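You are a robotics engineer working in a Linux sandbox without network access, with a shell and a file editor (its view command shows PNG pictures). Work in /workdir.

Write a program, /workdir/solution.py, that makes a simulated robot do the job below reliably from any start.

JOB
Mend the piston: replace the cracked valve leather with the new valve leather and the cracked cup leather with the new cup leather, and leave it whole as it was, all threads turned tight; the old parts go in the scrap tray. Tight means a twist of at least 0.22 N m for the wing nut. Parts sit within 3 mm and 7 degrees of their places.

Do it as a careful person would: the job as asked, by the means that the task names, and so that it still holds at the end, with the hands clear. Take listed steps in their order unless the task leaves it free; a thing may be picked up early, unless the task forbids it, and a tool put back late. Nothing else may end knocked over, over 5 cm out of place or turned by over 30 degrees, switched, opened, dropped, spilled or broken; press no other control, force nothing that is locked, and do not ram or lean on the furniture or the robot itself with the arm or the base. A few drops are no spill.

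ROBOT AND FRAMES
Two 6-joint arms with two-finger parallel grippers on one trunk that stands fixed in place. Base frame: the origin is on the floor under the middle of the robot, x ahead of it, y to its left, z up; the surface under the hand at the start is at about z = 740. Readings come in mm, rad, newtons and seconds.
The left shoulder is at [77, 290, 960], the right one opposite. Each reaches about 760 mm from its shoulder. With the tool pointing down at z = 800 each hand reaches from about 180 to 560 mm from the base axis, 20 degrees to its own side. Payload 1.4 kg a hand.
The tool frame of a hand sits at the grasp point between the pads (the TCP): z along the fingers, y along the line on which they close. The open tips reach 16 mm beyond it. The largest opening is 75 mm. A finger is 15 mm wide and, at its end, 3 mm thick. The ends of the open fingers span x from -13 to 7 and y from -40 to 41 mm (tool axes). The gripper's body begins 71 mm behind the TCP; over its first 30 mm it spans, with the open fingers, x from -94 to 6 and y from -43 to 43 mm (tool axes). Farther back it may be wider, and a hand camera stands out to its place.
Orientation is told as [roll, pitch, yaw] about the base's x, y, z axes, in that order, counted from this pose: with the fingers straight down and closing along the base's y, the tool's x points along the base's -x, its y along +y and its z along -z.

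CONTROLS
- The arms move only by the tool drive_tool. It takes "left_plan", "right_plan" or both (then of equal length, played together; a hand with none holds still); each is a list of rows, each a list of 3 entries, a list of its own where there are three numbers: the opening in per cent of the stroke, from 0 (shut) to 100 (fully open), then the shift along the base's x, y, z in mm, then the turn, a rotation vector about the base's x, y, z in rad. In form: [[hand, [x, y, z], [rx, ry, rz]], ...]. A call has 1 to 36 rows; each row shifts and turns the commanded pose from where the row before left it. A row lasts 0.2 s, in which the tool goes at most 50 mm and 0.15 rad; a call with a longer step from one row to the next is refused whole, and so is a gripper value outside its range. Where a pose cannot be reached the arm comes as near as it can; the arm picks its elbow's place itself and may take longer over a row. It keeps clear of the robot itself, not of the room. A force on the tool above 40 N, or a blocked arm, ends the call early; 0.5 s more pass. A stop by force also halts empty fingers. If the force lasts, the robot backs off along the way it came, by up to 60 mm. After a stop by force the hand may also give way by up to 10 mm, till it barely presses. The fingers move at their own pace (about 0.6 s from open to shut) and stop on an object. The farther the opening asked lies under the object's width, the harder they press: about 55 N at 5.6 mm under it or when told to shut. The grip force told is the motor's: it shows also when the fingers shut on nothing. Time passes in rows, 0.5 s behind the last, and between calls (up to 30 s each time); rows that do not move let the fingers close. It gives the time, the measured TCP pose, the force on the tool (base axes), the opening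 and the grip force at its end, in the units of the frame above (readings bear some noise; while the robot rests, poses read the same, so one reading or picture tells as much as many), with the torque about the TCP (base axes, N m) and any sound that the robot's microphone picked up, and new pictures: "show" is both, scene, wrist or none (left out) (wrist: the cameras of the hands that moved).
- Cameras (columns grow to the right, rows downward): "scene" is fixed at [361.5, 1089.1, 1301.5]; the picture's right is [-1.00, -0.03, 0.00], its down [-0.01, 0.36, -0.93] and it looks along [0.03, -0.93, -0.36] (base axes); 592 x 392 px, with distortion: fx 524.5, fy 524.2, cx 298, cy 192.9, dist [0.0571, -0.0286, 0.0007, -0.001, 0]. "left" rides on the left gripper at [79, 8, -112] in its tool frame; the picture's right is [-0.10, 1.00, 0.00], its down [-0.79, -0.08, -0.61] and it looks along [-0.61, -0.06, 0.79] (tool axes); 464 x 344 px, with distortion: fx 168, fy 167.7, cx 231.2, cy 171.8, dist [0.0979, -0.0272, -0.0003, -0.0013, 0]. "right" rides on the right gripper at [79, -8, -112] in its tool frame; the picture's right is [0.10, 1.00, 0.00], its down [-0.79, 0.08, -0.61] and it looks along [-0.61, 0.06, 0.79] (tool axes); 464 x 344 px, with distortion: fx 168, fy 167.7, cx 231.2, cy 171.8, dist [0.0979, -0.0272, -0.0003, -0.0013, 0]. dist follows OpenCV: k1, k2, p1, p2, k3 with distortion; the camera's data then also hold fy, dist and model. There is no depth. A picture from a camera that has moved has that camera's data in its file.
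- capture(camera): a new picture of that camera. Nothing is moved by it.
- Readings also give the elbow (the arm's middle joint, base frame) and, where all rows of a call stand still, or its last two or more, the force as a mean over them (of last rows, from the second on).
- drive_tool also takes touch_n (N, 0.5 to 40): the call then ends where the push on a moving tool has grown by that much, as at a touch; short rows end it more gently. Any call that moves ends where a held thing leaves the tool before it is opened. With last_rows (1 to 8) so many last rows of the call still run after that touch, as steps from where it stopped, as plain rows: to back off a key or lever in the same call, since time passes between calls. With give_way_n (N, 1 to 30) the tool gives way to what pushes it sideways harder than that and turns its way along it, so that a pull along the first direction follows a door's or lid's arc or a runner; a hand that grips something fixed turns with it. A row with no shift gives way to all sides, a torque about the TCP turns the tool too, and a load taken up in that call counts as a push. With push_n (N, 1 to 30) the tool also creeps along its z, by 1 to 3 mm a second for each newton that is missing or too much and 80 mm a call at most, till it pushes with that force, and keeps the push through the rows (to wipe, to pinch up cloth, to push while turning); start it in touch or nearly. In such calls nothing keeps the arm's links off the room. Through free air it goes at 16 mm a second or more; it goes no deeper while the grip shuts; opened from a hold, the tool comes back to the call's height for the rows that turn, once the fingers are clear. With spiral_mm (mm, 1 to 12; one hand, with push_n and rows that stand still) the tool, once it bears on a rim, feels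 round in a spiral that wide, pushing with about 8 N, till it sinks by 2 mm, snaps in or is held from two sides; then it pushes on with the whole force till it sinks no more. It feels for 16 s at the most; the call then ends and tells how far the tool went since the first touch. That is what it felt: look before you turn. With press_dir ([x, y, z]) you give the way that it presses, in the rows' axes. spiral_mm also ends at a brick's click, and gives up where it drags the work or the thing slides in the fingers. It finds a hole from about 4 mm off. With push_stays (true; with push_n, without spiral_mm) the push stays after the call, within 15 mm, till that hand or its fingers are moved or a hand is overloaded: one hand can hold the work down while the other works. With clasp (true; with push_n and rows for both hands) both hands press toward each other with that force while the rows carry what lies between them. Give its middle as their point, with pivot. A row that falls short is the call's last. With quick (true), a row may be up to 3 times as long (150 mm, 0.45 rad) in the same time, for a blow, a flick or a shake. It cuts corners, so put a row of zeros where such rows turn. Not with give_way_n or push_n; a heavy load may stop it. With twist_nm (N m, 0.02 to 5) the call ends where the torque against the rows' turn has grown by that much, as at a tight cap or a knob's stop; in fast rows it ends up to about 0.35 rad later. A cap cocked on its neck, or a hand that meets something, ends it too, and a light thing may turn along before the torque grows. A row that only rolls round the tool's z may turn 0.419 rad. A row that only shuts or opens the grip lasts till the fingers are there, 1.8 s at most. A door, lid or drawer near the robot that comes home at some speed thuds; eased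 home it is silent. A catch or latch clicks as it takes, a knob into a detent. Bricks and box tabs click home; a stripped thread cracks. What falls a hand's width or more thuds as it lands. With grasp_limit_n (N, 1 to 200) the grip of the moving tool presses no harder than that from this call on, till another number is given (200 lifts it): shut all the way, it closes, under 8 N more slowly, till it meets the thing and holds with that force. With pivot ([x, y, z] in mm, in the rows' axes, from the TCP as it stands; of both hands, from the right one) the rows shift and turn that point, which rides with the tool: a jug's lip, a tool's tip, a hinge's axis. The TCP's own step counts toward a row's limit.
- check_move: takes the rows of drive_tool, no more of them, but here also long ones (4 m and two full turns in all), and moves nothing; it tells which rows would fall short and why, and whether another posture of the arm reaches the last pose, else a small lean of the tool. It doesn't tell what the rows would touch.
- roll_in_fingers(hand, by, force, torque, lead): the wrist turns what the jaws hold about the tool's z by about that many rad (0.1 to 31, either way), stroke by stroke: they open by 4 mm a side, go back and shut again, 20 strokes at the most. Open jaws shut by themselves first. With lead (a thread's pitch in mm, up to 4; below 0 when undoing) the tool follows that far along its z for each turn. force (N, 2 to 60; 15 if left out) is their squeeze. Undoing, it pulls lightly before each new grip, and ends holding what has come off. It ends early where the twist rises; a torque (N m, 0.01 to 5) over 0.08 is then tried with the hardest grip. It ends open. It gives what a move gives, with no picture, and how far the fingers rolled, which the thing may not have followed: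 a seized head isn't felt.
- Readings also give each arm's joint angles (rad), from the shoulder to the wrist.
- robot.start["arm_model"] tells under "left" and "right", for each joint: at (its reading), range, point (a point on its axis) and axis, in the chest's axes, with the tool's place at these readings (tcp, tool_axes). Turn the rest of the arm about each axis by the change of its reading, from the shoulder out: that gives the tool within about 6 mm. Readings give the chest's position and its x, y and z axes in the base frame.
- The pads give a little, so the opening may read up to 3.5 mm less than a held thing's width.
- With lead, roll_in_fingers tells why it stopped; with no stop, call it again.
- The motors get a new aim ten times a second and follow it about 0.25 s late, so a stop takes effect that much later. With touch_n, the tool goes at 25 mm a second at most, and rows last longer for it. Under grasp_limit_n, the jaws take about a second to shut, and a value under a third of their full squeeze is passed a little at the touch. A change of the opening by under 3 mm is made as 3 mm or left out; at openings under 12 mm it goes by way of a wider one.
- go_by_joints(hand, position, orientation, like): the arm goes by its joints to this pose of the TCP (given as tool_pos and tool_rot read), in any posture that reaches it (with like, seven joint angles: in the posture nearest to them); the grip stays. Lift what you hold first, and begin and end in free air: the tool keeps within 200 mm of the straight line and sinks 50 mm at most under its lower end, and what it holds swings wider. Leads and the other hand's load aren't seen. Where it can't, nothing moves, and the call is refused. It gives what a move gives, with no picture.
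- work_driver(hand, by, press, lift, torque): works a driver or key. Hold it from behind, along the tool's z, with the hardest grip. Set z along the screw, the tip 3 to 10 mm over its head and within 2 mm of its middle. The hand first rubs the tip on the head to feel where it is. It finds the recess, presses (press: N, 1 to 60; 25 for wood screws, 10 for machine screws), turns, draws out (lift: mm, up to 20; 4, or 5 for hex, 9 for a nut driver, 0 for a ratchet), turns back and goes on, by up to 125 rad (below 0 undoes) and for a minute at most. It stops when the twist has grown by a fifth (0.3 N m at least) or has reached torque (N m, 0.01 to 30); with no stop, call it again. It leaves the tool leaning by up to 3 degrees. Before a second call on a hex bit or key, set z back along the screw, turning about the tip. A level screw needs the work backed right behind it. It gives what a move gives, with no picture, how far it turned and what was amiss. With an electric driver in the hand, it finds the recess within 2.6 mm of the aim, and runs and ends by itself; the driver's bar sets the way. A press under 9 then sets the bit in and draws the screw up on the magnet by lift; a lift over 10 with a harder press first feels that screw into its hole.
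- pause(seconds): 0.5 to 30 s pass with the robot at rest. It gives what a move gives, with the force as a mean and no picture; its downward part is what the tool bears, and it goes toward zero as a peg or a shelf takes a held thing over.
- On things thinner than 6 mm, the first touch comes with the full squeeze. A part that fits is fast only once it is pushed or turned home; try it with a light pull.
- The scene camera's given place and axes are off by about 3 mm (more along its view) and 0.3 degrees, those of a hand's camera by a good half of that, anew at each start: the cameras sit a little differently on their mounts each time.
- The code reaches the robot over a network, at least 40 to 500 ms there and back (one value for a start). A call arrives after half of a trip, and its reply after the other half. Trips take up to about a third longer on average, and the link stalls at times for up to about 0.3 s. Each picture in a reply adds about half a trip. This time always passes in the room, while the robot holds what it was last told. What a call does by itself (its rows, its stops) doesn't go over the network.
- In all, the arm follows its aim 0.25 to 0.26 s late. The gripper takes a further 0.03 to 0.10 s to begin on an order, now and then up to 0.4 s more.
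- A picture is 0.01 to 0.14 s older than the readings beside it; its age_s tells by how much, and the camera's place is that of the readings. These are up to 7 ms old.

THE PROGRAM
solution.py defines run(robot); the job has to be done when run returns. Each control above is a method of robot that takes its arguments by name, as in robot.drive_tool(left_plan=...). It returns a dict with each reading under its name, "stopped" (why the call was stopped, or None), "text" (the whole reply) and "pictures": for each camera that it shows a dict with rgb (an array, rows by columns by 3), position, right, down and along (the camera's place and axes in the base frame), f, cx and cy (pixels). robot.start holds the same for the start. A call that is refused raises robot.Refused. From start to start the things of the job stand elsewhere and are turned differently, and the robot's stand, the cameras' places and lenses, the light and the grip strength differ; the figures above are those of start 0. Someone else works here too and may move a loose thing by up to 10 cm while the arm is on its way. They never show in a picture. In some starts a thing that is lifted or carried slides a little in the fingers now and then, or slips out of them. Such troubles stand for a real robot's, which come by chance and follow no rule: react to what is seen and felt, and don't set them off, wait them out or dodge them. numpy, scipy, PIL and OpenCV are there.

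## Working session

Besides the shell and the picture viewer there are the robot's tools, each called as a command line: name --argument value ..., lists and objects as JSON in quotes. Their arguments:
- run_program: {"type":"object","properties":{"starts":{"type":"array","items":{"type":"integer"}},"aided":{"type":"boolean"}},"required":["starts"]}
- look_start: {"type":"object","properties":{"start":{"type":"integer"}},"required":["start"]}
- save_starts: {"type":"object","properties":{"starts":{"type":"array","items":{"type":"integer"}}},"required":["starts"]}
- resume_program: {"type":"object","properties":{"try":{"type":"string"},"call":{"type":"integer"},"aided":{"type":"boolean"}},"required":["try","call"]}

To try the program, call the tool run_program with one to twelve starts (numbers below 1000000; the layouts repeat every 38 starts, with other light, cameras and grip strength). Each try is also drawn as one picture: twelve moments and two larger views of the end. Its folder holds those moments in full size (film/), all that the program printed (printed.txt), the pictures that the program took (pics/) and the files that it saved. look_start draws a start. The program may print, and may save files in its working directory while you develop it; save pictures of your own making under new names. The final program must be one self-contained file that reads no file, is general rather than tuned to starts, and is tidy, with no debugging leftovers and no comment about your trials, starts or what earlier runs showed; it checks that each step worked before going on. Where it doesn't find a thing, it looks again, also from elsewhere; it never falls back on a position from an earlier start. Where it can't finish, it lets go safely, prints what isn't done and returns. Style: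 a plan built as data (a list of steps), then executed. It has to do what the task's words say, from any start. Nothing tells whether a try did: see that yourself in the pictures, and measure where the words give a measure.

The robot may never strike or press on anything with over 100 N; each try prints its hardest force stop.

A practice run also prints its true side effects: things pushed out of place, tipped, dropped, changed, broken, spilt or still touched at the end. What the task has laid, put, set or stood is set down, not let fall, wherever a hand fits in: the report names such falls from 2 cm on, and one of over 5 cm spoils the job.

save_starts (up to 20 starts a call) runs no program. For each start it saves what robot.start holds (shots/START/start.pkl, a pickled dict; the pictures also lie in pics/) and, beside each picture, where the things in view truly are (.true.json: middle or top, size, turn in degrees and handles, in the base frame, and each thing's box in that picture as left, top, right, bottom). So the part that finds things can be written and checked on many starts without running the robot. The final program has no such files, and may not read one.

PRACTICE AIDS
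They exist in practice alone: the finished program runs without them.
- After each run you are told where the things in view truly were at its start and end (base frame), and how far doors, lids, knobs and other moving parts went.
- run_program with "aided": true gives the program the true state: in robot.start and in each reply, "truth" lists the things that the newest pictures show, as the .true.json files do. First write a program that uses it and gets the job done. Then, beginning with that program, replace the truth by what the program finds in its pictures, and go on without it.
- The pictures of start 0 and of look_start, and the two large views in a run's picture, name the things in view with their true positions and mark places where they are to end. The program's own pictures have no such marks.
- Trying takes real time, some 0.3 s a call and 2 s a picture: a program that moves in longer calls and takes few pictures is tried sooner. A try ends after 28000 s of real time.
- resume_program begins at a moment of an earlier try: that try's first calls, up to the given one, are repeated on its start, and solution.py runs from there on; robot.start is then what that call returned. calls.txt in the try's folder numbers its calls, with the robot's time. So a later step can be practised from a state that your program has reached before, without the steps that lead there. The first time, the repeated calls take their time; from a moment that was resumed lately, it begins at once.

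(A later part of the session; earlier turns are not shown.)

```bash
cd /workdir && cat src/e_arm.py dev/log.py dev/ex5.py
```

```text
# ---------------------------------------------------------------- moving the arms

class Link:
    """The robot's controls, with the newest readings kept."""

    def __init__(self, robot):
        self.robot = robot
        self.readings = robot.start

    def call(self, control, **arguments):
        try:
            reply = getattr(self.robot, control)(**arguments)
        except self.robot.Refused as refusal:
            raise Trouble(f"the robot refused {control}: {refusal}") from refusal
        if "left_tool_pos" in reply:
            self.readings = reply
        return reply


@cache
def hand_points(*openings):
    """Points on the fingers at these openings, and round the hand's body and camera, in the tool frame."""
    points = [(x, y, z) for x in (-100, -72, -44, -16, 16) for y in (-70, -42, -14, 14, 42, 70) for z in (-58, -110)]
    points += [(79 + 32 * np.sin(slope), y, -112 + 32 * np.cos(slope)) for slope in (0, .7, 1.4) for y in (-30, 0, 30)]
    for z in (16, 12, 6, -2, -12, -24, -36, -48):
        near, far = 7 + .065 * (16 - z), -3 - .75 * (16 - z)
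        thickness = np.interp(-z, [-16, 18, 38, 48], [2.5, 6.5, 13.3, 20])
        section = [(near, 0), (near, thickness), ((near + far) / 2, .7 * thickness), (far, 0), (far, 2.5)]
        points += [(x, side * (opening / 2 + y), z) for x, y in section for opening in openings for side in (-1, 1)]
    return np.array(points)


class Arm:
    """One arm. Poses given to it and by it are true ones: its learnt error is allowed for."""
    STROKE = 75.
    TREMOR = np.array([.007, .009, -.009, .015, .015, .015])

    def __init__(self, link, scene, side):
        self.link, self.scene, self.side = link, scene, side
        self.sign = 1 if side == "left" else -1
        start = link.robot.start
        self.kinematics = Kinematics(start["arm_model"][side], np.array(start["chest position"]))
        picture = start["pictures"][side]
        axes = turn(turn_vector(np.array([picture["right"], picture["down"], picture["along"]]).T))
        self.mount = self.reading.inverse() @ Pose(picture["position"], axes)
        self.opening = self.STROKE
        self.command = self.reading
        self.calibrated = False
        self.hold = None

    def read(self, name):
        return np.array(self.link.readings[f"{self.side}_{name}"], float)

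    @property
    def reading(self):
        return Pose(self.read("tool_pos"), Rotation.from_euler("xyz", self.read("tool_rot")).as_matrix() @ FINGERS_DOWN)

    @property
    def angles(self):
        return self.read("joint angles")[Kinematics.JOINTS]

    @property
    def width(self):
        return float(self.read("grip_width"))

    @property
    def pose(self):
        return self.reading.nudged(self.scene.error(self, self.angles))

    def aim(self, pose):
        """What the readings must be for the tool to be truly at this pose."""
        return pose.nudged(-self.scene.error(self, self.kinematics.inverse(pose)[0]))

    def spare(self, pose):
        """How far inside the arm's reach a pose is."""
        return self.kinematics.inverse(self.aim(pose))[1]

    def rows(self, twists):
        opening = 100 * self.opening / self.STROKE
        return {self.side + "_plan": [[opening, twist[:3].tolist(), twist[3:].tolist()] for twist in twists]}

    def drive(self, twists, **options):
        """Runs rows of shifts and turns; returns why they ended early, or None."""
        for first in range(0, len(twists), 36):
            before, batch = self.angles, twists[first:first + 36]
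            reply = self.link.call("drive_tool", **self.rows(batch), **options)
            self.scene.fade(self, norm(self.angles - before))
            ended = reply["stopped"] or next((f"{key}: {reply[key]}" for key in reply if "out of reach" in key), None)
            if ended:
                self.command = self.reading
                return ended
            for twist in batch:
                self.command = self.command.nudged(twist)
        return None

    def follow(self, poses, pace=30., spin=.14, shake=0., rest=0, **options):
        """Goes through the poses at pace mm a row; returns why the move ended early, or None.

        A small shake of the joints keeps their friction from holding the tool off its way; over the rest rows
        at the end it dies away.
        """
        twists, last = [], self.command
        for aim in map(self.aim, poses):
            twist = last.twist_to(aim)
            count = int(max(norm(twist[:3]) / pace, norm(twist[3:]) / (.06 if shake else spin))) + 1
            twists += [twist / count] * count
            last = aim
        sway = np.r_[[shake] * len(twists), np.linspace(shake or 1, 0, rest)]
        sway = np.diff(np.r_[0, sway[:-1] * (-1) ** np.arange(len(sway) - 1), 0])
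        tremor = self.kinematics.forward(self.kinematics.inverse(last)[0])[1] @ self.TREMOR
        if spin > .15:
            options["quick"] = True
        return self.drive(np.r_[twists, np.zeros((rest, 6))] + sway[:, None] * tremor, **options)

    def go(self, *poses, **manner):
        ended = self.follow(poses, **manner)
        if ended:
            raise Trouble(f"the {self.side} arm was held up ({ended})")

    def travel(self, goal):
        """Goes to a pose in free air: up as far as need be, across by the joints, and down."""
        kinematics, start, terrain = self.kinematics, self.pose, self.scene.terrain()
        bulk = hand_points(round(self.width), round(self.width if self.hold else self.opening))
        if self.hold:
            bulk = np.r_[bulk, self.hold(self.scene.in_hand.corners[::3] * [[[1]], [[.4]]]).reshape(-1, 3)]
        for height in max(start.p[2], goal.p[2]) + np.arange(0, 130, 8):
            first, last = (kinematics.nearest(self.aim(end + (height - end.p[2]) * UP)) for end in (start, goal))
            way = [kinematics.forward(angles)[0].nudged(self.scene.error(self, angles))
                   for angles in np.linspace(first, last, int(norm((last - first) * (18, 12, 9, 3, 6, 7.5))) + 2)]
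            if all(terrain.headroom(pose(bulk), 14) > 14 for pose in way):
                break
        self.go(*way, goal)

    def settle(self, pose, within=.7, pace=10.):
        """Brings the tool to rest at a pose in free air, and learns how far off the command it comes to lie."""
        for attempt in range(4):
            self.go(pose, pace=pace, rest=11)
            miss = self.command.twist_to(self.reading)
            if norm(miss[:3]) > 9:
                raise Trouble(f"the {self.side} hand is held off its place")
            self.command = self.command.nudged(miss * (.7 if norm(miss[:3]) > 1.5 else .4))
            if norm(miss * (1, 1, .5, 30, 30, 10)) < within:
                return

    def grip(self, opening, force=200):
        """Moves the fingers and waits till they stand."""
        self.opening = opening
        for _ in range(4):
            self.drive(np.zeros((1, 6)), grasp_limit_n=force)
            if abs(self.width - opening) < 3 or self.read("grip_force") > 6:
                return

    def look(self):
        """Takes a picture, and by it locates the hand, its load and the things in view."""
        picture = self.link.call("capture", camera=self.side)["pictures"][self.side]
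        if not self.calibrated and not self.hold:
            self.calibrate(View(picture, self.mount, self.width))
        view = View(picture, self.mount, self.width)
        if self.hold:
            view.eye = self.hold.inverse() @ self.mount
            slide, agreement = self.scene.refit(self.scene.in_hand, view, Pose([0, 0, 0]))
            view.agreements[self.scene.in_hand] = agreement
            if agreement > SEEN:
                self.hold = self.hold @ slide
        self.scene.locate(self, view)
        self.scene.review(view)
        return view

    def calibrate(self, view):
        """Finds how the camera sits on the hand from where the fingers show."""
        fingers = finger_outline(self.width)
        tool, agreement, _ = view.fit(lambda pose: fingers, Pose([0, 0, 0]), [2.5] * 3 + [.002] * 3, (8, 5, 3, 2), 0)
        if agreement > .6:
            self.mount, self.calibrated = tool.inverse() @ self.mount, True

import pickle, zlib, time, traceback
np.set_printoptions(precision=2,suppress=True,linewidth=170)
NOTES=[]
def note(*a): NOTES.append(' '.join(str(x) for x in a))
class Rec:
    def __init__(s,r): s.r=r; s.start=r.start; s.Refused=r.Refused; s.log=[('start',{},r.start)]; s.truth={}; s.keep(r.start)
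    def keep(s,o):
        for t in o.get('truth') or []:
            if 'centre' in t: s.truth[t['name']]=t
    def __getattr__(s,n):
        def f(**k):
            o=getattr(s.r,n)(**k); s.log.append((n,k,o)); s.keep(o)
            h='left' if 'left_plan' in k or 'left' in (k.get('hand'),k.get('camera')) else 'right'
            if n!='capture' and h+'_tool_pos' in o:
                rows=k.get(h+'_plan'); 
                d='' if not rows else f"{len(rows)}r g{rows[-1][0]*.75:.0f} d{np.sum([r[1] for r in rows],0).round(1)} rz{sum(r[2][2] for r in rows):.2f}"
                ex=[(a,b) for a,b in o.items() if not a.startswith(('left_','right_','chest')) and 'allow' not in a and a not in('t','text','truth','pictures','stopped')]
                note(f"   #{len(s.log)-1} t{o['t']} {h[0]} {d}",{a:b for a,b in k.items() if 'plan' not in a} or '','->',o[h+'_tool_pos'],'F',o[h+'_ft_force'],'Tz',o[h+'_wrist_torque'][2],'w',o[h+'_grip_width'],o[h+'_grip_force'],o['stopped'] or '',ex or '')
            elif n=='capture': note(f"   #{len(s.log)-1} capture {k['camera']}")
            return o
        return f
def logged(fn):
    def run(robot):
        global REC
        REC=Rec(robot)
        try: fn(REC)
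        except Exception: note(traceback.format_exc()); print(traceback.format_exc()[-300:])
        finally:
            if not getattr(robot,'__dict__',{}).get('replay'):
                open('notes.txt','w').write('\n'.join(NOTES)+'\n'); pickle.dump(REC.log,open('log.pkl','wb'))
    return run
def tr(name):
    t=REC.truth.get(name); return t and (t['centre'],t['yaw'],t['tilt'],t['foot_top_z'])
class Replay:
    """gives the logged replies for the first n calls, then the live robot"""
    def __init__(s,live,path,n):
        s.live=live; s.L=pickle.load(open(path,'rb')); s.n=n; s.i=0; s.start=s.L[0][2]
        s.Refused=live.Refused if live else type('Refused',(Exception,),{}); s.replay=live is None
    def __getattr__(s,name):
        def f(**k):
            s.i+=1
            if s.i<=s.n and s.i<len(s.L):
                assert s.L[s.i][0]==name,('replay diverged',s.i,name,s.L[s.i][0])
                return s.L[s.i][2]
            if s.live is None: raise SystemExit
            return getattr(s.live,name)(**k)
        return f
def resumed(fn,path,n):
    inner=logged(fn)
    return lambda robot: inner(Replay(robot,path,n))
class Stack(Thing):
    def drums(self): return [(0,0,29,30,56),(0,0,24,56,80)]
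def setup(robot):
    link=Link(robot); st=Stack(); scene=Scene([st]); arms=[Arm(link,scene,s) for s in('left','right')]
    for a in arms:
        a.go(Pose([300,a.sign*190,1000],grip_axes(-a.sign*.3,.4)))
    for a in arms:
        note('calib',a.calibrate(),a.mount.p)
        v=a.look()
        for m in (scene.tray,scene.stand,scene.board):
            if not m.pose:
                note(m.name,scene.discover(m,v,[20,20,20,.06,.06,.2])); st.pose=scene.stand.pose
                note({k.name:round(x,2) for k,x in scene.locate(a,v).items()})
        note({k.name:round(x,2) for k,x in v.agreements.items()},scene.state[42:],scene.error(a,a.angles))
    a=min(arms,key=lambda a:norm(scene.stand.pose.p[:2]-a.kinematics.points[0,:2]))
    b=arms[1-arms.index(a)]
    b.go(Pose([270,b.sign*420,960],grip_axes(b.sign*.4,0)))
    return link,scene,st,a
def main(robot):
    link,scene,st,a=setup(robot)
    def grasp(yaw,z):
        R=grip_axes(yaw,.3); return Pose(scene.stand.pose([0,0,z])-R@[0,0,9],R)
    def look():
        v=a.look(); st.pose=scene.stand.pose; note({k.name:round(x,2) for k,x in v.agreements.items()},scene.state[42:45],scene.error(a,a.angles)*[1,1,1,57,57,57],'nut',tr('wing nut'))
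    az=a.kinematics.bearing(scene.stand.pose.p)
    a.go(grasp(az,130)); look()
    y0=az+wrap(scene.stand.pose.yaw+np.pi/2-az,np.pi)
    a.go(grasp(az-1.57,110)); look()
    a.go(grasp(az,110),grasp(az+1.57,110)); look()
    a.opening=60
    a.go(grasp(y0,100)); look()

    def G(p,yaw,tip,hc,pitch=.3):
        R=grip_axes(yaw,pitch); d=(hc-4*np.sin(pitch))/(np.cos(pitch)+.375*np.sin(pitch))
        return Pose(p+(tip+hc)*UP-R@[2-.375*d,0,16-d],R)
    S=lambda z: scene.stand.pose([0,0,z])
    N=lambda y,z: G(S(z),y,7.5,5.5)
    def stroke(y0,y1,z0,z1,spin=.3,**k): return a.follow([N(y,h) for y,h in np.linspace([y0,z0],[y1,z1],int(abs(y1-y0)/(spin-.01))+2)[1:]],spin=spin,**k)
    z=56; A,B=az-1.57,az+1.57
    a.settle(N(y0,z)); look()
    for k in range(16):
        a.settle(N(y0,z),2)
        a.grip(0)
        dz=(B-y0)/6.283*1.5; stroke(y0,B,z,min(z+dz,66)); z=min(z+dz,65)
        if k>9:
            p0=a.pose.p
            e=a.follow([N(B,z+14)],pace=1.5,shake=.7,rest=4); note('pull',k,z,a.pose.p-p0,tr('wing nut'),a.read('ft_force'),e)
            if a.pose.p[2]-p0[2]>7: break
            a.follow([N(B,z)])
        a.grip(62); y0=A; stroke(B,A,z,z)
        if k%4==0: look()
    look()
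    park=[S(0)+[-90,-10,0],S(0)+[-90,-90,0],S(0)+[-90,70,0],S(0)+[-90,-170,0]]
    spec=[('wing nut',7.5,5.5,65,30),('cracked cup leather',1.5,6,41.5,75),('valve seat',1.5,4,34,68),('cracked valve leather',0.3,3,30,68)]
    for i,(name,tip,hc,z,op) in enumerate(spec):
        if i:
            a.opening=op; a.go(G(S(90),az,tip,hc)); look(); a.settle(G(S(z),az,tip,hc)); look(); a.settle(G(S(z),az,tip,hc)); a.grip(0,30); note('GRIP',name,a.width,a.read('grip_force'),tr(name))
            a.go(G(S(80),az,tip,hc),pace=3,shake=.7,rest=4); look(); note('UP',tr(name))
        a.go(G(S(95),az,tip,hc),G(park[i]+95*UP,az,tip,hc),G(park[i]+20*UP,az,tip,hc)); look()
        a.go(G(park[i]-1*UP,az,tip,hc),pace=3,shake=.5,rest=3); note('DOWN',tr(name)); a.grip(op); a.go(G(park[i]+40*UP,az,tip,hc)); look(); note('PARKED',park[i],tr(name))
        a.go(G(park[i]+95*UP,az,tip,hc))
    a.go(G(S(90),az,0,5)); look(); a.go(G(S(80),az,0,5,.8)); look(); a.go(G(S(90),az+1,0,5)); look(); a.go(G(S(90),az-1,0,5)); look()
    for i,(name,tip,hc,z,op) in list(enumerate(spec))[::-1]:
        a.opening=op; a.go(G(park[i]+95*UP,az,tip,hc),G(park[i]+40*UP,az,tip,hc)); look(); a.settle(G(park[i],az,tip,hc)); a.grip(0,30); note('GRIP',name,a.width,tr(name))
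        y=az if i else B
        while i<3:
            try:
                a.grip(0,200 if i!=1 else 30)
                for h in (10,25,40,60,80,95): a.go(G(park[i]+h*UP,az,tip,hc),pace=8); note('LIFT',tr(name))
                for u in (.3,.6,1): a.go(G(S(95)*u+(1-u)*(park[i]+95*UP),az,tip,hc),pace=10); note("CARRY",tr(name))
                break
            except Trouble as t:
                note('DROP',t); a.grip(op); c=tr(name)[0]; park[i]=np.array([c[0]+5.5,c[1]-1,740]); a.go(G(park[i]+60*UP,az,tip,hc)); look(); a.settle(G(park[i],az,tip,hc)); note(tr(name))
        a.go(*([G(park[i]+95*UP,az,tip,hc)] if i==3 else []),G(S(95),y,tip,hc)); a.settle(G(S(81),y,tip,hc)); look(); a.settle(G(S(81),y,tip,hc)); note('OVER',tr(name))
        a.go(G(S(66),y,tip,hc),pace=1,shake=.7,rest=4); look(); note('IN',tr(name),a.read('ft_force'),a.command.p-a.reading.p)
        if a.reading.p[2]-a.command.p[2]>5:
            a.go(*[G(S(67)+r*np.array([np.cos(t),np.sin(t),0]),y,tip,hc) for r,t in zip(np.r_[np.linspace(1,7,30),4,2,0],np.arange(33)*.8)]); look(); note('IN2',tr(name),a.read('ft_force'),a.command.p-a.reading.p)
            if a.reading.p[2]-a.command.p[2]>5: return
        a.go(G(S(z-2),y,tip,hc),pace=3,shake=.7,rest=4); note('SEATED',tr(name),a.command.p-a.reading.p)
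        if i: a.grip(op); a.go(G(S(95),az,tip,hc)); look()
    a.grip(0); z=65
    for k in range(17):
        pr=3 if k<2 else 0
        e=stroke(B,A,z-pr,z-.75-pr,spin=.14 if k<2 or k>9 else .3,twist_nm=.3); z=max(z-.75,56)
        note('ON',k,z,e,tr('wing nut'),a.read('wrist_torque'),np.degrees(a.pose.yaw).round(1))
        if e: break
        a.grip(62); stroke(A,B,z,z)
        if k%4==0: look()
        a.settle(N(B,z),2); a.grip(0)
    y=a.pose.yaw
    for i in range(12):
        a.follow([N(y-.04*i,z)]); note('MORE',np.degrees(a.pose.yaw).round(1),tr('wing nut'),a.read('wrist_torque'),a.read('ft_force'),a.width)
    a.grip(62); a.go(N(y,95)); look()
run=logged(main)
```

```bash
cd /workdir && ls runs && ls runs/012_start22 runs/012_start22/film && cat shots/22/*.true.json 2>/dev/null | head -0; ls shots/22 shots/22/pics; python3 -c "
import json,glob
for f in sorted(glob.glob('shots/22/pics/*.true.json'))[:3]:
    d=json.load(open(f)); print(f)
    for t in d['things']: print('  ',t)
"; cat tmp/getviews.py tmp/ov.py tmp/mont.py dev/sub.py; nproc; free -g
```

```text
003_start22
004_start22
004_start3
004_start5
005_start2
006_start2
007_start2
007_start22
008_start2
009_start2
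010_start22
010_start3
010_start40
010_start78
011_start22
012_start22
013_start22
runs/012_start22:
calls.txt
film
film.png
log.pkl
notes.txt
pics
printed.txt
solution.py

runs/012_start22/film:
00_244s.png
01_272s.png
02_287s.png
03_320s.png
04_357s.png
05_399s.png
06_423s.png
07_472s.png
08_529s.png
09_587s.png
10_620s.png
11_677s.png
shots/22:
pics
start.pkl

shots/22/pics:
000_left.json
000_left.png
000_left.true.json
000_right.json
000_right.png
000_right.true.json
000_scene.json
000_scene.png
000_scene.true.json
shots/22/pics/000_left.true.json
   {'name': 'new valve leather', 'centre': [451.0, 158.0, 772.0], 'size': [48.0, 48.0, 4.0], 'yaw': -91.0, 'tilt': 0, 'foot_top_z': [770.0, 774.0], 'box': [240, 152, 260, 170]}
   {'name': 'new cup leather', 'centre': [334.0, 142.0, 747.0], 'size': [57.0, 57.0, 14.0], 'yaw': 80.0, 'tilt': 0, 'foot_top_z': [740.0, 754.0], 'box': [227, 89, 256, 121]}
   {'name': 'wing nut', 'centre': [435.0, -20.0, 808.0], 'size': [48.0, 40.0, 24.0], 'yaw': -90.0, 'tilt': 0, 'foot_top_z': [796.0, 820.0], 'box': [155, 155, 178, 172]}
   {'name': 'cracked cup leather', 'centre': [435.0, -20.0, 789.0], 'size': [57.0, 57.0, 14.0], 'yaw': -90.0, 'tilt': 0, 'foot_top_z': [781.0, 796.0], 'box': [157, 149, 182, 172]}
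   {'name': 'scrap tray', 'top': [455.0, -205.0, 744.0], 'size': [156.0, 106.0], 'yaw': -90.0}
   {'name': 'peg board', 'centre': [493.0, 157.0, 759.0], 'size': [250.0, 164.0, 38.0], 'yaw': -91.0, 'tilt': 0, 'foot_top_z': [740.0, 778.0], 'box': [196, 137, 306, 191]}
   {'name': 'scrap tray', 'centre': [455.0, -205.0, 754.0], 'size': [170.0, 120.0, 28.0], 'yaw': -90.0, 'tilt': 0, 'foot_top_z': [740.0, 768.0], 'box': [47, 136, 146, 183]}
shots/22/pics/000_right.true.json
   {'name': 'new valve leather', 'centre': [451.0, 158.0, 772.0], 'size': [48.0, 48.0, 4.0], 'yaw': -91.0, 'tilt': 0, 'foot_top_z': [770.0, 774.0], 'box': [313, 170, 333, 185]}
   {'name': 'new cup leather', 'centre': [334.0, 142.0, 747.0], 'size': [57.0, 57.0, 14.0], 'yaw': 80.0, 'tilt': 0, 'foot_top_z': [740.0, 754.0], 'box': [320, 119, 351, 144]}
   {'name': 'wing nut', 'centre': [435.0, -20.0, 808.0], 'size': [48.0, 40.0, 24.0], 'yaw': -90.0, 'tilt': 0, 'foot_top_z': [796.0, 820.0], 'box': [248, 166, 268, 180]}
   {'name': 'cracked cup leather', 'centre': [435.0, -20.0, 789.0], 'size': [57.0, 57.0, 14.0], 'yaw': -90.0, 'tilt': 0, 'foot_top_z': [781.0, 796.0], 'box': [246, 160, 269, 181]}
   {'name': 'scrap tray', 'top': [455.0, -205.0, 744.0], 'size': [156.0, 106.0], 'yaw': -90.0}
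   {'name': 'peg board', 'centre': [493.0, 157.0, 759.0], 'size': [250.0, 164.0, 38.0], 'yaw': -91.0, 'tilt': 0, 'foot_top_z': [740.0, 778.0], 'box': [263, 153, 375, 206]}
   {'name': 'scrap tray', 'centre': [455.0, -205.0, 754.0], 'size': [170.0, 120.0, 28.0], 'yaw': -90.0, 'tilt': 0, 'foot_top_z': [740.0, 768.0], 'box': [147, 136, 220, 184]}
shots/22/pics/000_scene.true.json
   {'name': 'new valve leather', 'centre': [451.0, 158.0, 772.0], 'size': [48.0, 48.0, 4.0], 'yaw': -91.0, 'tilt': 0, 'foot_top_z': [770.0, 774.0], 'box': [263, 177, 278, 186]}
   {'name': 'new cup leather', 'centre': [334.0, 142.0, 747.0], 'size': [57.0, 57.0, 14.0], 'yaw': 80.0, 'tilt': 0, 'foot_top_z': [740.0, 754.0], 'box': [229, 190, 246, 203]}
   {'name': 'wing nut', 'centre': [435.0, -20.0, 808.0], 'size': [48.0, 40.0, 24.0], 'yaw': -90.0, 'tilt': 0, 'foot_top_z': [796.0, 820.0], 'box': [273, 199, 287, 213]}
   {'name': 'cracked cup leather', 'centre': [435.0, -20.0, 789.0], 'size': [57.0, 57.0, 14.0], 'yaw': -90.0, 'tilt': 0, 'foot_top_z': [781.0, 796.0], 'box': [270, 203, 289, 219]}
   {'name': 'scrap tray', 'top': [455.0, -205.0, 744.0], 'size': [156.0, 106.0], 'yaw': -90.0}
   {'name': 'peg board', 'centre': [493.0, 157.0, 759.0], 'size': [250.0, 164.0, 38.0], 'yaw': -91.0, 'tilt': 0, 'foot_top_z': [740.0, 778.0], 'box': [252, 162, 318, 214]}
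   {'name': 'scrap tray', 'centre': [455.0, -205.0, 754.0], 'size': [170.0, 120.0, 28.0], 'yaw': -90.0, 'tilt': 0, 'foot_top_z': [740.0, 768.0], 'box': [277, 233, 334, 287]}
import sys,pickle,numpy as np
run=sys.argv[1]; g={'__name__':'x'}
exec(open(f'runs/{run}/solution.py').read(),g)
out=[]; orig=g['Arm'].look
def look(s):
    v=orig(s); R=g['REC']; o=R.log[-1][2]
    out.append(dict(n=len(R.log)-1,pic=o['pictures'][s.side],mount=(s.mount.p,s.mount.R),width=s.width,eye=(v.eye.p,v.eye.R),stand=s.scene.state[42:45].copy(),truth=dict(R.truth))); return v
g['Arm'].look=look
try: g['logged'](g['main'])(g['Replay'](None,f'runs/{run}/log.pkl',10**6))
except SystemExit: pass
pickle.dump(out,open(f'tmp/views_{run}.pkl','wb')); print([o['n'] for o in out])
import pickle,sys,time
for f in 'a_geometry b_edges c_things'.split(): exec(open(f'src/{f}.py').read())
sys.path.insert(0,'tmp'); from mont import mont
np.set_printoptions(precision=2,suppress=True)
V={v['n']:v for v in pickle.load(open('tmp/views_012_start22.pkl','rb'))}
WING=[(7,3),(17,7),(24,16),(22,24),(16,24),(7,15)]
wing=lambda s:np.array([(s*x,y,z) for x,z in WING for y in(-2.3,2.3)],float)
M={'wing nut':([turned((20,0),(20,2.5)),turned((8.5,3),(8.5,16)),wing(1),wing(-1)],[(8.5,16),(5,16)],BRASS,24),
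 'valve seat':([turned((24.5,.3),(24.5,16),(23,18))],[(21,18),(8.5,18),(5.3,18)],BRASS,18),
 'cracked cup leather':([turned((28.5,0),(28.5,11.5),(27.6,13.6),(25.5,14.5))],[(5.4,14.5)],GREY,14.5),
 'new cup leather':([turned((28.5,0),(28.5,11.5),(27.6,13.6),(25.5,14.5))],[(5.4,14.5)],TAN,14.5),
 'cracked valve leather':([turned((24,0),(24,4))],[(5.4,4)],GREY,4)}
ims=[]
for n,name in [(97,'wing nut'),(93,'wing nut'),(131,'wing nut'),(157,'wing nut'),(127,'wing nut'),(131,'valve seat'),(125,'valve seat'),(157,'valve seat'),(116,'cracked cup leather'),(112,'cracked cup leather'),(150,'cracked valve leather'),(97,'new cup leather')]:
    v=V[n]; view=View(v['pic'],Pose(*v['mount']),v['width']); view.eye=Pose(*v['eye']); t=v['truth'][name]
    solids,rings,con,H=M[name]
    g=Pose(np.array(t['centre'])+[v['stand'][0]-435,v['stand'][1]+20,-H/2],turn(np.radians(t['yaw'])*UP))
    ol=lambda p:Edges.join([hull_outline(solids,p.inverse()(view.eye.p),con)]+[ring(r,z,ANY,int(r*1.6)+4) for r,z in rings])
    t0=time.time(); p,ag,c=view.fit(ol,g,[4,4,2,.02,.02,.1]); print(n,name,p.p-g.p,round(ag,2),c,round(time.time()-t0,3))
    cx,cy=view.project(p([0,0,H/2])).astype(int); r=int(34*168/((p.p-view.eye.p)@view.eye.R[:,2])*1.15); k=240/r
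    im=cv2.copyMakeBorder(np.asarray(v['pic']['rgb'])[...,::-1],99,99,99,99,0); im=cv2.resize(im[cy+99-r:cy+99+r,cx+99-r:cx+99+r],(480,480),interpolation=cv2.INTER_CUBIC)
    px=lambda P:((view.project(p(P))-[cx-r,cy-r]+.5)*k).astype(int)
    for q in px(ol(p).point): cv2.circle(im,tuple(map(int,q)),2,(0,255,0),-1)
    if name=='wing nut':
        for q in px(np.r_[solids[2],solids[3]]): cv2.circle(im,tuple(map(int,q)),3,(255,255,0),-1)
    ims.append(im[::-1,::-1])
mont(ims,'tmp/m.png',4,1)
import sys, cv2, numpy as np, glob
def mont(files,out,cols=3,scale=1.0,crop=None,flip=False):
    ims=[]
    for f in files:
        im=cv2.imread(f) if isinstance(f,str) else f
        if crop: im=im[crop[1]:crop[3],crop[0]:crop[2]]
        if flip: im=im[::-1,::-1]
        im=cv2.resize(im,None,fx=scale,fy=scale,interpolation=cv2.INTER_CUBIC)
        if isinstance(f,str): cv2.putText(im,f.split('/')[-1][:-4],(3,14),0,0.5,(0,255,255),1)
        ims.append(im)
    H=max(i.shape[0] for i in ims);W=max(i.shape[1] for i in ims)
    ims=[cv2.copyMakeBorder(i,0,H-i.shape[0],0,W-i.shape[1],0) for i in ims]
    while len(ims)%cols: ims.append(np.zeros_like(ims[0]))
    cv2.imwrite(out,np.vstack([np.hstack(ims[i:i+cols]) for i in range(0,len(ims),cols)]))
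if __name__=='__main__':
    out=sys.argv[1];cols=int(sys.argv[2]);scale=float(sys.argv[3])
    crop=None if sys.argv[4]=='-' else [int(x) for x in sys.argv[4].split(',')]
    mont(sys.argv[5:],out,cols,scale,crop)
def sub(f,a,b):
    f=f if '/' in f else __import__('glob').glob(f'/workdir/src/{f}_*.py')[0]
    s=open(f).read(); assert s.count(a)==1,(s.count(a),a); open(f,'w').write(s.replace(a,b))
2
               total        used        free      shared  buff/cache   available
Mem:               3           0           3           0           0           3
Swap:              0           0           0
```

View /workdir/start0/pics/000_scene.png

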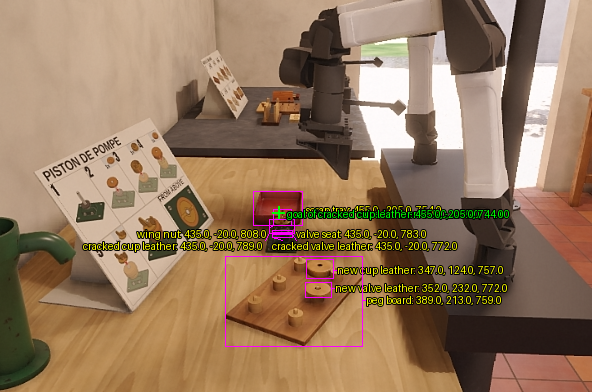

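View /workdir/runs/012_start22/film.png

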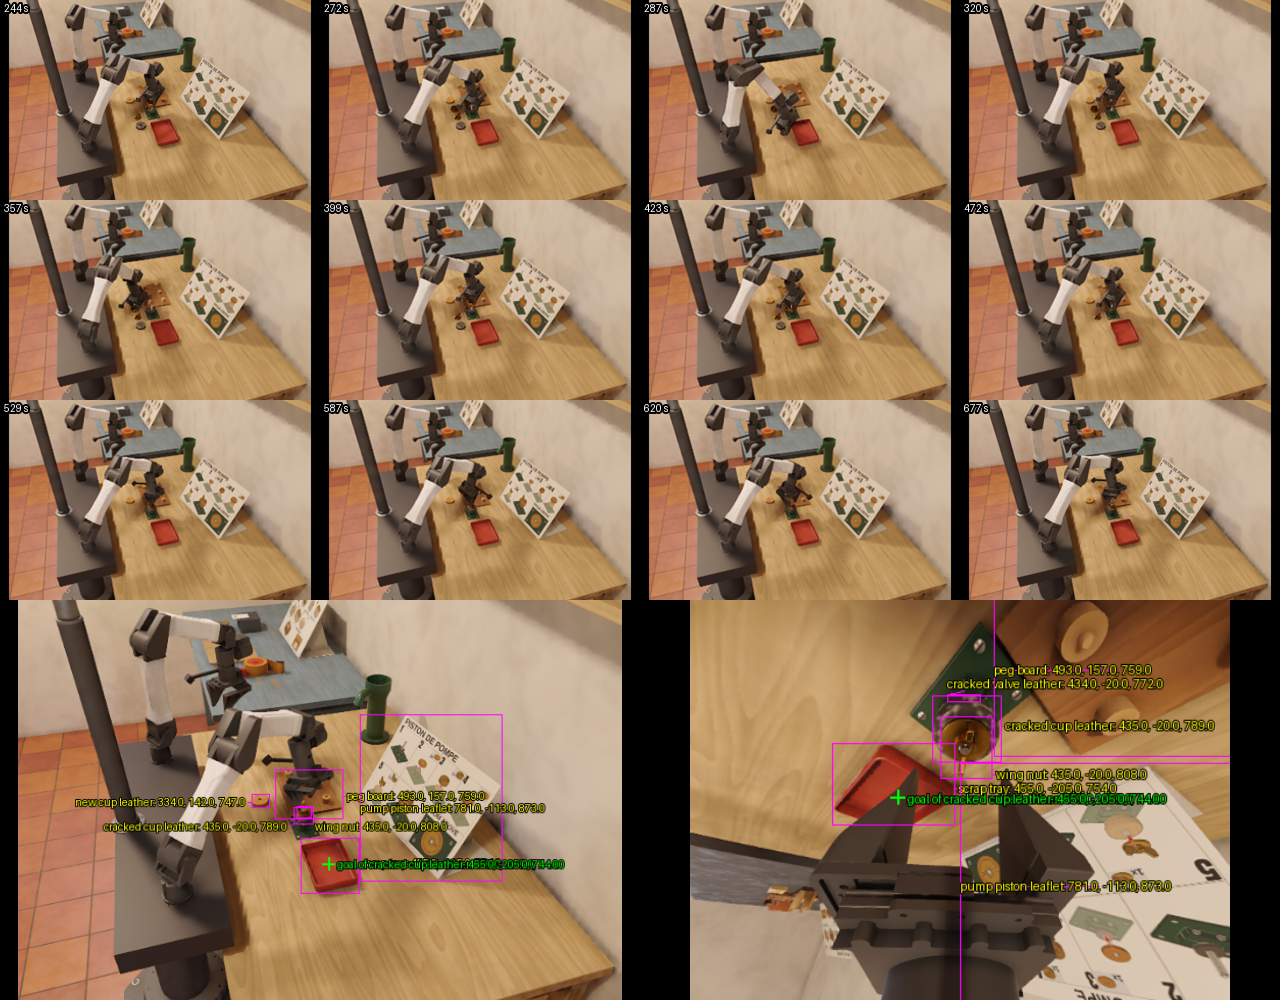

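```bash
cd /workdir && ls runs/012_start22/pics | grep png | head -60; grep -v '^   #' runs/012_start22/notes.txt | cut -c1-220 | head -90
```

```text
234_right.png
253_right.png
259_right.png
264_right.png
266_right.png
286_right.png
289_right.png
294_right.png
296_right.png
314_right.png
320_right.png
327_right.png
349_right.png
372_right.png
401_right.png
calib True [  78.34    7.8  -112.09]
scrap tray True
{'scrap tray': 0.92}
piston's stand True
{"piston's stand": 0.88, 'scrap tray': 0.92}
peg board True
{"piston's stand": 0.88, 'scrap tray': 0.92, 'peg board': 0.68}
{} [ 434.71  -21.94   -0.03  449.73 -208.28   -0.03  498.02  155.62   -0.04] [ 0.73 -0.43  5.45 -0.05 -0.03 -0.  ]
calib True [  77.14   -7.65 -110.4 ]
{"piston's stand": 0.87, 'scrap tray': 0.9, 'peg board': 0.46} [ 438.96  -20.03   -0.01  457.75 -206.74   -0.01  498.54  158.63   -0.02] [ 0.38  0.57  4.01 -0.03 -0.03 -0.01]
{"piston's stand": 0.94, 'scrap tray': 0.74, 'peg board': 0.59} [439.34 -19.27   0.  ] [ 5.52  0.45  0.84 -1.46 -2.11  0.06] nut ([435.0, -20.0, 808.0], -90.0, 0, [796.0, 820.0])
{"piston's stand": 0.88, 'scrap tray': 0.87, 'peg board': 0.45} [440.08 -20.76   0.  ] [ 7.1   0.59  1.12 -1.21 -1.71  0.79] nut ([435.0, -20.0, 808.0], -90.0, 0, [796.0, 820.0])
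{"piston's stand": 0.82, 'peg board': 0.64} [439.73 -22.16   0.  ] [ 8.42 -1.87 -0.73 -1.59 -1.72  0.85] nut ([435.0, -20.0, 808.0], -90.0, 0, [796.0, 820.0])
{"piston's stand": 0.86, 'peg board': 0.61} [440.13 -21.96   0.  ] [ 6.41 -1.7  -1.32 -1.52 -1.86  0.64] nut ([435.0, -20.0, 808.0], -90.0, 0, [796.0, 820.0])
{"piston's stand": 0.83, 'peg board': 0.51} [440.2  -21.88   0.  ] [ 6.64 -1.93 -0.36 -1.35 -2.    0.58] nut ([435.0, -20.0, 808.0], -90.0, 0, [796.0, 820.0])
{"piston's stand": 0.83, 'scrap tray': 0.88, 'peg board': 0.37} [440.32 -22.08   0.01] [ 6.84 -0.7   0.38 -1.27 -2.22  0.9 ] nut ([435.0, -20.0, 808.0], -55.0, 0, [796.0, 820.0])
{"piston's stand": 0.9, 'scrap tray': 0.92, 'peg board': 0.5} [440.38 -22.26   0.01] [ 6.88 -0.94  0.75 -1.46 -2.32  0.82] nut ([435.0, -20.0, 811.0], -55.0, 0, [799.0, 823.0])
{"piston's stand": 0.87, 'scrap tray': 0.95, 'peg board': 0.54} [440.45 -22.33   0.01] [ 7.1  -0.89  0.61 -1.41 -2.47  0.93] nut ([435.0, -20.0, 814.0], -55.0, 0, [802.0, 826.0])
pull 10 63.647305226894495 [-0.41  0.3   1.14] ([435.0, -20.0, 816.0], -54.0, 0, [804.0, 828.0]) [ 2.5  1.  -3.4] None
pull 11 64.39694711771098 [-1.61  0.6   0.73] ([435.0, -20.0, 816.0], 126.0, 0, [804.0, 828.0]) [ 0.2 -0.2 -4.8] None
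pull 12 65 [-0.37 -0.76 10.5 ] ([433.0, -19.0, 827.0], -54.0, 1, [815.0, 840.0]) [-1.4 -1.1 -0.4] None
{"piston's stand": 0.81, 'peg board': 0.58} [440.33 -22.57   0.01] [ 8.32 -1.67 -1.15 -1.68 -1.58  0.94] nut ([433.0, -19.0, 827.0], -54.0, 1, [815.0, 840.0])
{"piston's stand": 0.8, 'scrap tray': 0.88} [439.7  -22.67  -0.  ] [ 6.55 -3.83  0.41 -1.5  -2.21  0.05] nut ([343.0, -33.0, 772.0], -144.0, 1, [760.0, 785.0])
DOWN ([344.0, -31.0, 752.0], -144.0, 1, [740.0, 765.0])
{"piston's stand": 0.88, 'scrap tray': 0.88, 'peg board': 0.54} [439.73 -22.72  -0.  ] [ 6.18 -2.76 -0.28 -1.56 -2.17  0.03] nut ([344.0, -31.0, 752.0], -144.0, 0, [740.0, 764.0])
PARKED [350.33 -32.57 740.  ] ([344.0, -31.0, 752.0], -144.0, 0, [740.0, 764.0])
{"piston's stand": 0.95, 'scrap tray': 0.76, 'peg board': 0.59} [439.67 -22.75  -0.  ] [ 4.28 -1.02  0.56 -1.57 -1.96 -0.04] nut ([344.0, -31.0, 752.0], -144.0, 0, [740.0, 764.0])
{"piston's stand": 0.96, 'scrap tray': 0.76, 'peg board': 0.75} [439.71 -22.73  -0.  ] [ 4.71 -2.15  0.36 -1.64 -1.97 -0.04] nut ([344.0, -31.0, 752.0], -144.0, 0, [740.0, 764.0])
GRIP cracked cup leather 55.8 26.5 ([435.0, -20.0, 789.0], -90.0, 0, [782.0, 796.0])
{"piston's stand": 0.96, 'scrap tray': 0.82, 'peg board': 0.56} [439.72 -22.74  -0.  ] [ 4.75 -1.63  0.07 -1.62 -1.99 -0.09] nut ([344.0, -31.0, 752.0], -144.0, 0, [740.0, 764.0])
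UP ([435.0, -20.0, 827.0], -90.0, 0, [819.0, 834.0])
{"piston's stand": 0.72, 'scrap tray': 0.98} [439.82 -22.71  -0.  ] [ 5.57 -2.91  0.85 -1.77 -2.07  0.06] nut ([344.0, -31.0, 752.0], -144.0, 0, [740.0, 764.0])
DOWN ([346.0, -110.0, 749.0], -90.0, 0, [742.0, 757.0])
{"piston's stand": 0.89, 'scrap tray': 0.99} [439.94 -22.72  -0.  ] [ 5.18 -2.54  1.11 -1.7  -1.99  0.08] nut ([344.0, -31.0, 752.0], -144.0, 0, [740.0, 764.0])
PARKED [ 350.33 -112.57  740.  ] ([345.0, -110.0, 747.0], -90.0, 0, [740.0, 754.0])
{"piston's stand": 0.97, 'scrap tray': 0.82, 'peg board': 0.58} [439.97 -22.72  -0.  ] [ 6.02 -2.71  0.43 -1.49 -2.03 -0.11] nut ([344.0, -31.0, 752.0], -144.0, 0, [740.0, 764.0])
{"piston's stand": 0.94, 'scrap tray': 0.65, 'peg board': 0.78} [439.99 -22.71  -0.  ] [ 5.57 -2.88  0.38 -1.59 -1.99 -0.02] nut ([344.0, -31.0, 752.0], -144.0, 0, [740.0, 764.0])
GRIP valve seat 48.0 26.3 ([435.0, -20.0, 783.0], -90.0, 0, [774.0, 793.0])
{"piston's stand": 0.95, 'scrap tray': 0.74, 'peg board': 0.6} [440.   -22.72  -0.  ] [ 5.71 -2.54  0.04 -1.64 -2.03 -0.06] nut ([344.0, -31.0, 752.0], -144.0, 0, [740.0, 764.0])
UP ([432.0, -22.0, 823.0], -90.0, 1, [813.0, 832.0])
{"piston's stand": 0.84, 'peg board': 0.46} [439.79 -22.7   -0.  ] [ 5.15 -1.59 -0.7  -1.3  -2.24 -0.1 ] nut ([344.0, -31.0, 752.0], -144.0, 0, [740.0, 764.0])
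DOWN ([344.0, 47.0, 749.0], -90.0, 0, [740.0, 758.0])
{"piston's stand": 0.87, 'peg board': 0.53} [439.71 -22.72  -0.  ] [ 5.5  -2.08 -0.43 -1.24 -2.19 -0.15] nut ([344.0, -31.0, 752.0], -144.0, 0, [740.0, 764.0])
PARKED [350.33  47.43 740.  ] ([344.0, 47.0, 749.0], -90.0, 0, [740.0, 758.0])
{"piston's stand": 0.95, 'scrap tray': 0.79, 'peg board': 0.55} [439.66 -22.75  -0.  ] [ 5.03 -1.73  0.51 -1.64 -1.95 -0.28] nut ([344.0, -31.0, 752.0], -144.0, 0, [740.0, 764.0])
{"piston's stand": 0.93, 'scrap tray': 0.64, 'peg board': 0.88} [439.7  -22.74  -0.  ] [ 5.21 -2.84  0.41 -1.65 -2.02 -0.29] nut ([344.0, -31.0, 752.0], -144.0, 0, [740.0, 764.0])
GRIP cracked valve leather 46.5 26.5 ([435.0, -20.0, 772.0], -90.0, 0, [770.0, 775.0])
{"piston's stand": 0.96, 'scrap tray': 0.77, 'peg board': 0.6} [439.7  -22.75  -0.  ] [ 5.02 -1.73  0.06 -1.63 -2.08 -0.24] nut ([344.0, -31.0, 752.0], -144.0, 0, [740.0, 764.0])
UP ([434.0, -20.0, 819.0], -90.0, 0, [817.0, 822.0])
{"piston's stand": 0.79, 'scrap tray': 0.94} [439.84 -22.7   -0.  ] [ 4.47 -3.26  2.43 -1.97 -1.57  0.05] nut ([344.0, -31.0, 752.0], -144.0, 0, [740.0, 764.0])
DOWN ([346.0, -191.0, 742.0], -91.0, 0, [740.0, 745.0])
{"piston's stand": 0.84, 'scrap tray': 0.98} [439.86 -22.63  -0.  ] [ 4.94 -4.66  1.92 -2.06 -1.58 -0.31] nut ([344.0, -31.0, 752.0], -144.0, 0, [740.0, 764.0])
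PARKED [ 350.33 -192.57  740.  ] ([346.0, -191.0, 742.0], -91.0, 0, [740.0, 744.0])
{"piston's stand": 0.94, 'scrap tray': 0.84, 'peg board': 0.59} [439.87 -22.63  -0.  ] [ 5.83 -2.46  0.6  -1.51 -2.01 -0.32] nut ([344.0, -31.0, 752.0], -144.0, 0, [740.0, 764.0])
{"piston's stand": 0.9, 'scrap tray': 0.98, 'peg board': 0.55} [439.87 -22.67  -0.  ] [ 2.82 -3.01  1.52 -1.46 -1.58 -1.  ] nut ([344.0, -31.0, 752.0], -144.0, 0, [740.0, 764.0])
{"piston's stand": 0.82, 'peg board': 0.6} [439.85 -22.72  -0.  ] [ 6.93 -3.13  1.07 -1.84 -1.95  0.06] nut ([344.0, -31.0, 752.0], -144.0, 0, [740.0, 764.0])
{"piston's stand": 0.95, 'scrap tray': 0.86, 'peg board': 0.46} [439.85 -22.8   -0.  ] [ 4.57 -0.43  0.45 -1.62 -2.18  0.14] nut ([344.0, -31.0, 752.0], -144.0, 0, [740.0, 764.0])
{"piston's stand": 0.89, 'scrap tray': 0.98} [439.96 -22.75  -0.  ] [ 4.03 -3.6   2.64 -1.86 -1.62  0.01] nut ([344.0, -31.0, 752.0], -144.0, 0, [740.0, 764.0])
GRIP cracked valve leather 46.5 ([346.0, -191.0, 742.0], -91.0, 0, [740.0, 745.0])
{"piston's stand": 0.97, 'scrap tray': 0.8, 'peg board': 0.53} [439.97 -22.76  -0.  ] [ 5.65 -2.02  0.16 -1.62 -2.02 -0.15] nut ([344.0, -31.0, 752.0], -144.0, 0, [740.0, 764.0])
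OVER ([434.0, -21.0, 823.0], -91.0, 0, [821.0, 825.0])
{"piston's stand": 0.97, 'scrap tray': 0.79, 'peg board': 0.6} [439.97 -22.76  -0.  ] [ 5.45 -2.64  0.5  -1.59 -2.03 -0.2 ] nut ([344.0, -31.0, 752.0], -144.0, 0, [740.0, 764.0])
IN ([434.0, -21.0, 809.0], -91.0, 1, [806.0, 811.0]) [-0.4 -1.4  0.3] [-0.37 -0.82 -1.18]
SEATED ([435.0, -20.0, 772.0], -91.0, 0, [770.0, 775.0]) [-0.19 -1.87 -3.42]
{"piston's stand": 0.96, 'scrap tray': 0.84, 'peg board': 0.63} [439.96 -22.77  -0.  ] [ 5.08 -0.58  0.86 -1.54 -2.04 -0.06] nut ([344.0, -31.0, 752.0], -144.0, 0, [740.0, 764.0])
{"piston's stand": 0.87, 'peg board': 0.53} [439.77 -22.84  -0.  ] [ 4.94 -1.72  0.48 -1.23 -2.2  -0.24] nut ([344.0, -31.0, 752.0], -144.0, 0, [740.0, 764.0])
GRIP valve seat 48.0 ([343.0, 48.0, 749.0], -89.0, 0, [740.0, 758.0])
LIFT ([342.0, 44.0, 749.0], -89.0, 1, [740.0, 759.0])
LIFT ([338.0, 41.0, 762.0], -89.0, 2, [751.0, 772.0])
LIFT ([338.0, 41.0, 777.0], -89.0, 2, [767.0, 787.0])
LIFT ([339.0, 41.0, 797.0], -89.0, 2, [787.0, 807.0])
LIFT ([339.0, 42.0, 816.0], -89.0, 2, [806.0, 826.0])
DROP the right arm was held up (stopped in row 2 (right hand): the held thing left the tool; the commanded pose is now the measured one)
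{"piston's stand": 0.86, 'scrap tray': 0.85, 'peg board': 0.56} [439.61 -22.9   -0.  ] [ 5.6  -2.46 -0.26 -1.31 -2.24 -0.34] nut ([344.0, -31.0, 752.0], -144.0, 0, [740.0, 764.0])
([334.0, 35.0, 749.0], -84.0, 0, [740.0, 758.0])
LIFT ([330.0, 30.0, 750.0], -85.0, 1, [740.0, 760.0])
LIFT ([329.0, 29.0, 765.0], -85.0, 1, [755.0, 774.0])
LIFT ([330.0, 31.0, 780.0], -85.0, 1, [770.0, 790.0])
LIFT ([330.0, 31.0, 801.0], -85.0, 1, [791.0, 810.0])
LIFT ([330.0, 30.0, 819.0], -85.0, 1, [810.0, 829.0])
LIFT ([331.0, 32.0, 835.0], -85.0, 1, [825.0, 844.0])
CARRY ([360.0, 17.0, 840.0], -85.0, 1, [831.0, 849.0])
CARRY ([390.0, 1.0, 840.0], -85.0, 1, [831.0, 850.0])
CARRY ([430.0, -21.0, 841.0], -85.0, 1, [831.0, 850.0])
{"piston's stand": 0.95, 'scrap tray': 0.83, 'peg board': 0.55} [439.63 -22.89  -0.  ] [ 5.12 -2.55 -0.28 -1.6  -1.99 -0.35] nut ([344.0, -31.0, 752.0], -144.0, 0, [740.0, 764.0])
OVER ([434.0, -21.0, 830.0], -85.0, 0, [821.0, 839.0])
{"piston's stand": 0.96, 'scrap tray': 0.92, 'peg board': 0.62} [439.64 -22.88  -0.  ] [ 5.49 -3.12 -0.19 -1.58 -2.01 -0.33] nut ([344.0, -31.0, 752.0], -144.0, 0, [740.0, 764.0])
IN ([434.0, -20.0, 817.0], -85.0, 0, [807.0, 826.0]) [ 5.   2.5 -2. ] [ 0.37 -1.34 -1.69]
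SEATED ([434.0, -20.0, 784.0], -85.0, 0, [774.0, 793.0]) [-1.1   0.45 -2.16]
{"piston's stand": 0.96, 'scrap tray': 0.83, 'peg board': 0.6} [439.63 -22.9   -0.  ] [ 4.53 -1.23  0.41 -1.64 -1.96 -0.19] nut ([344.0, -31.0, 752.0], -144.0, 0, [740.0, 764.0])
```

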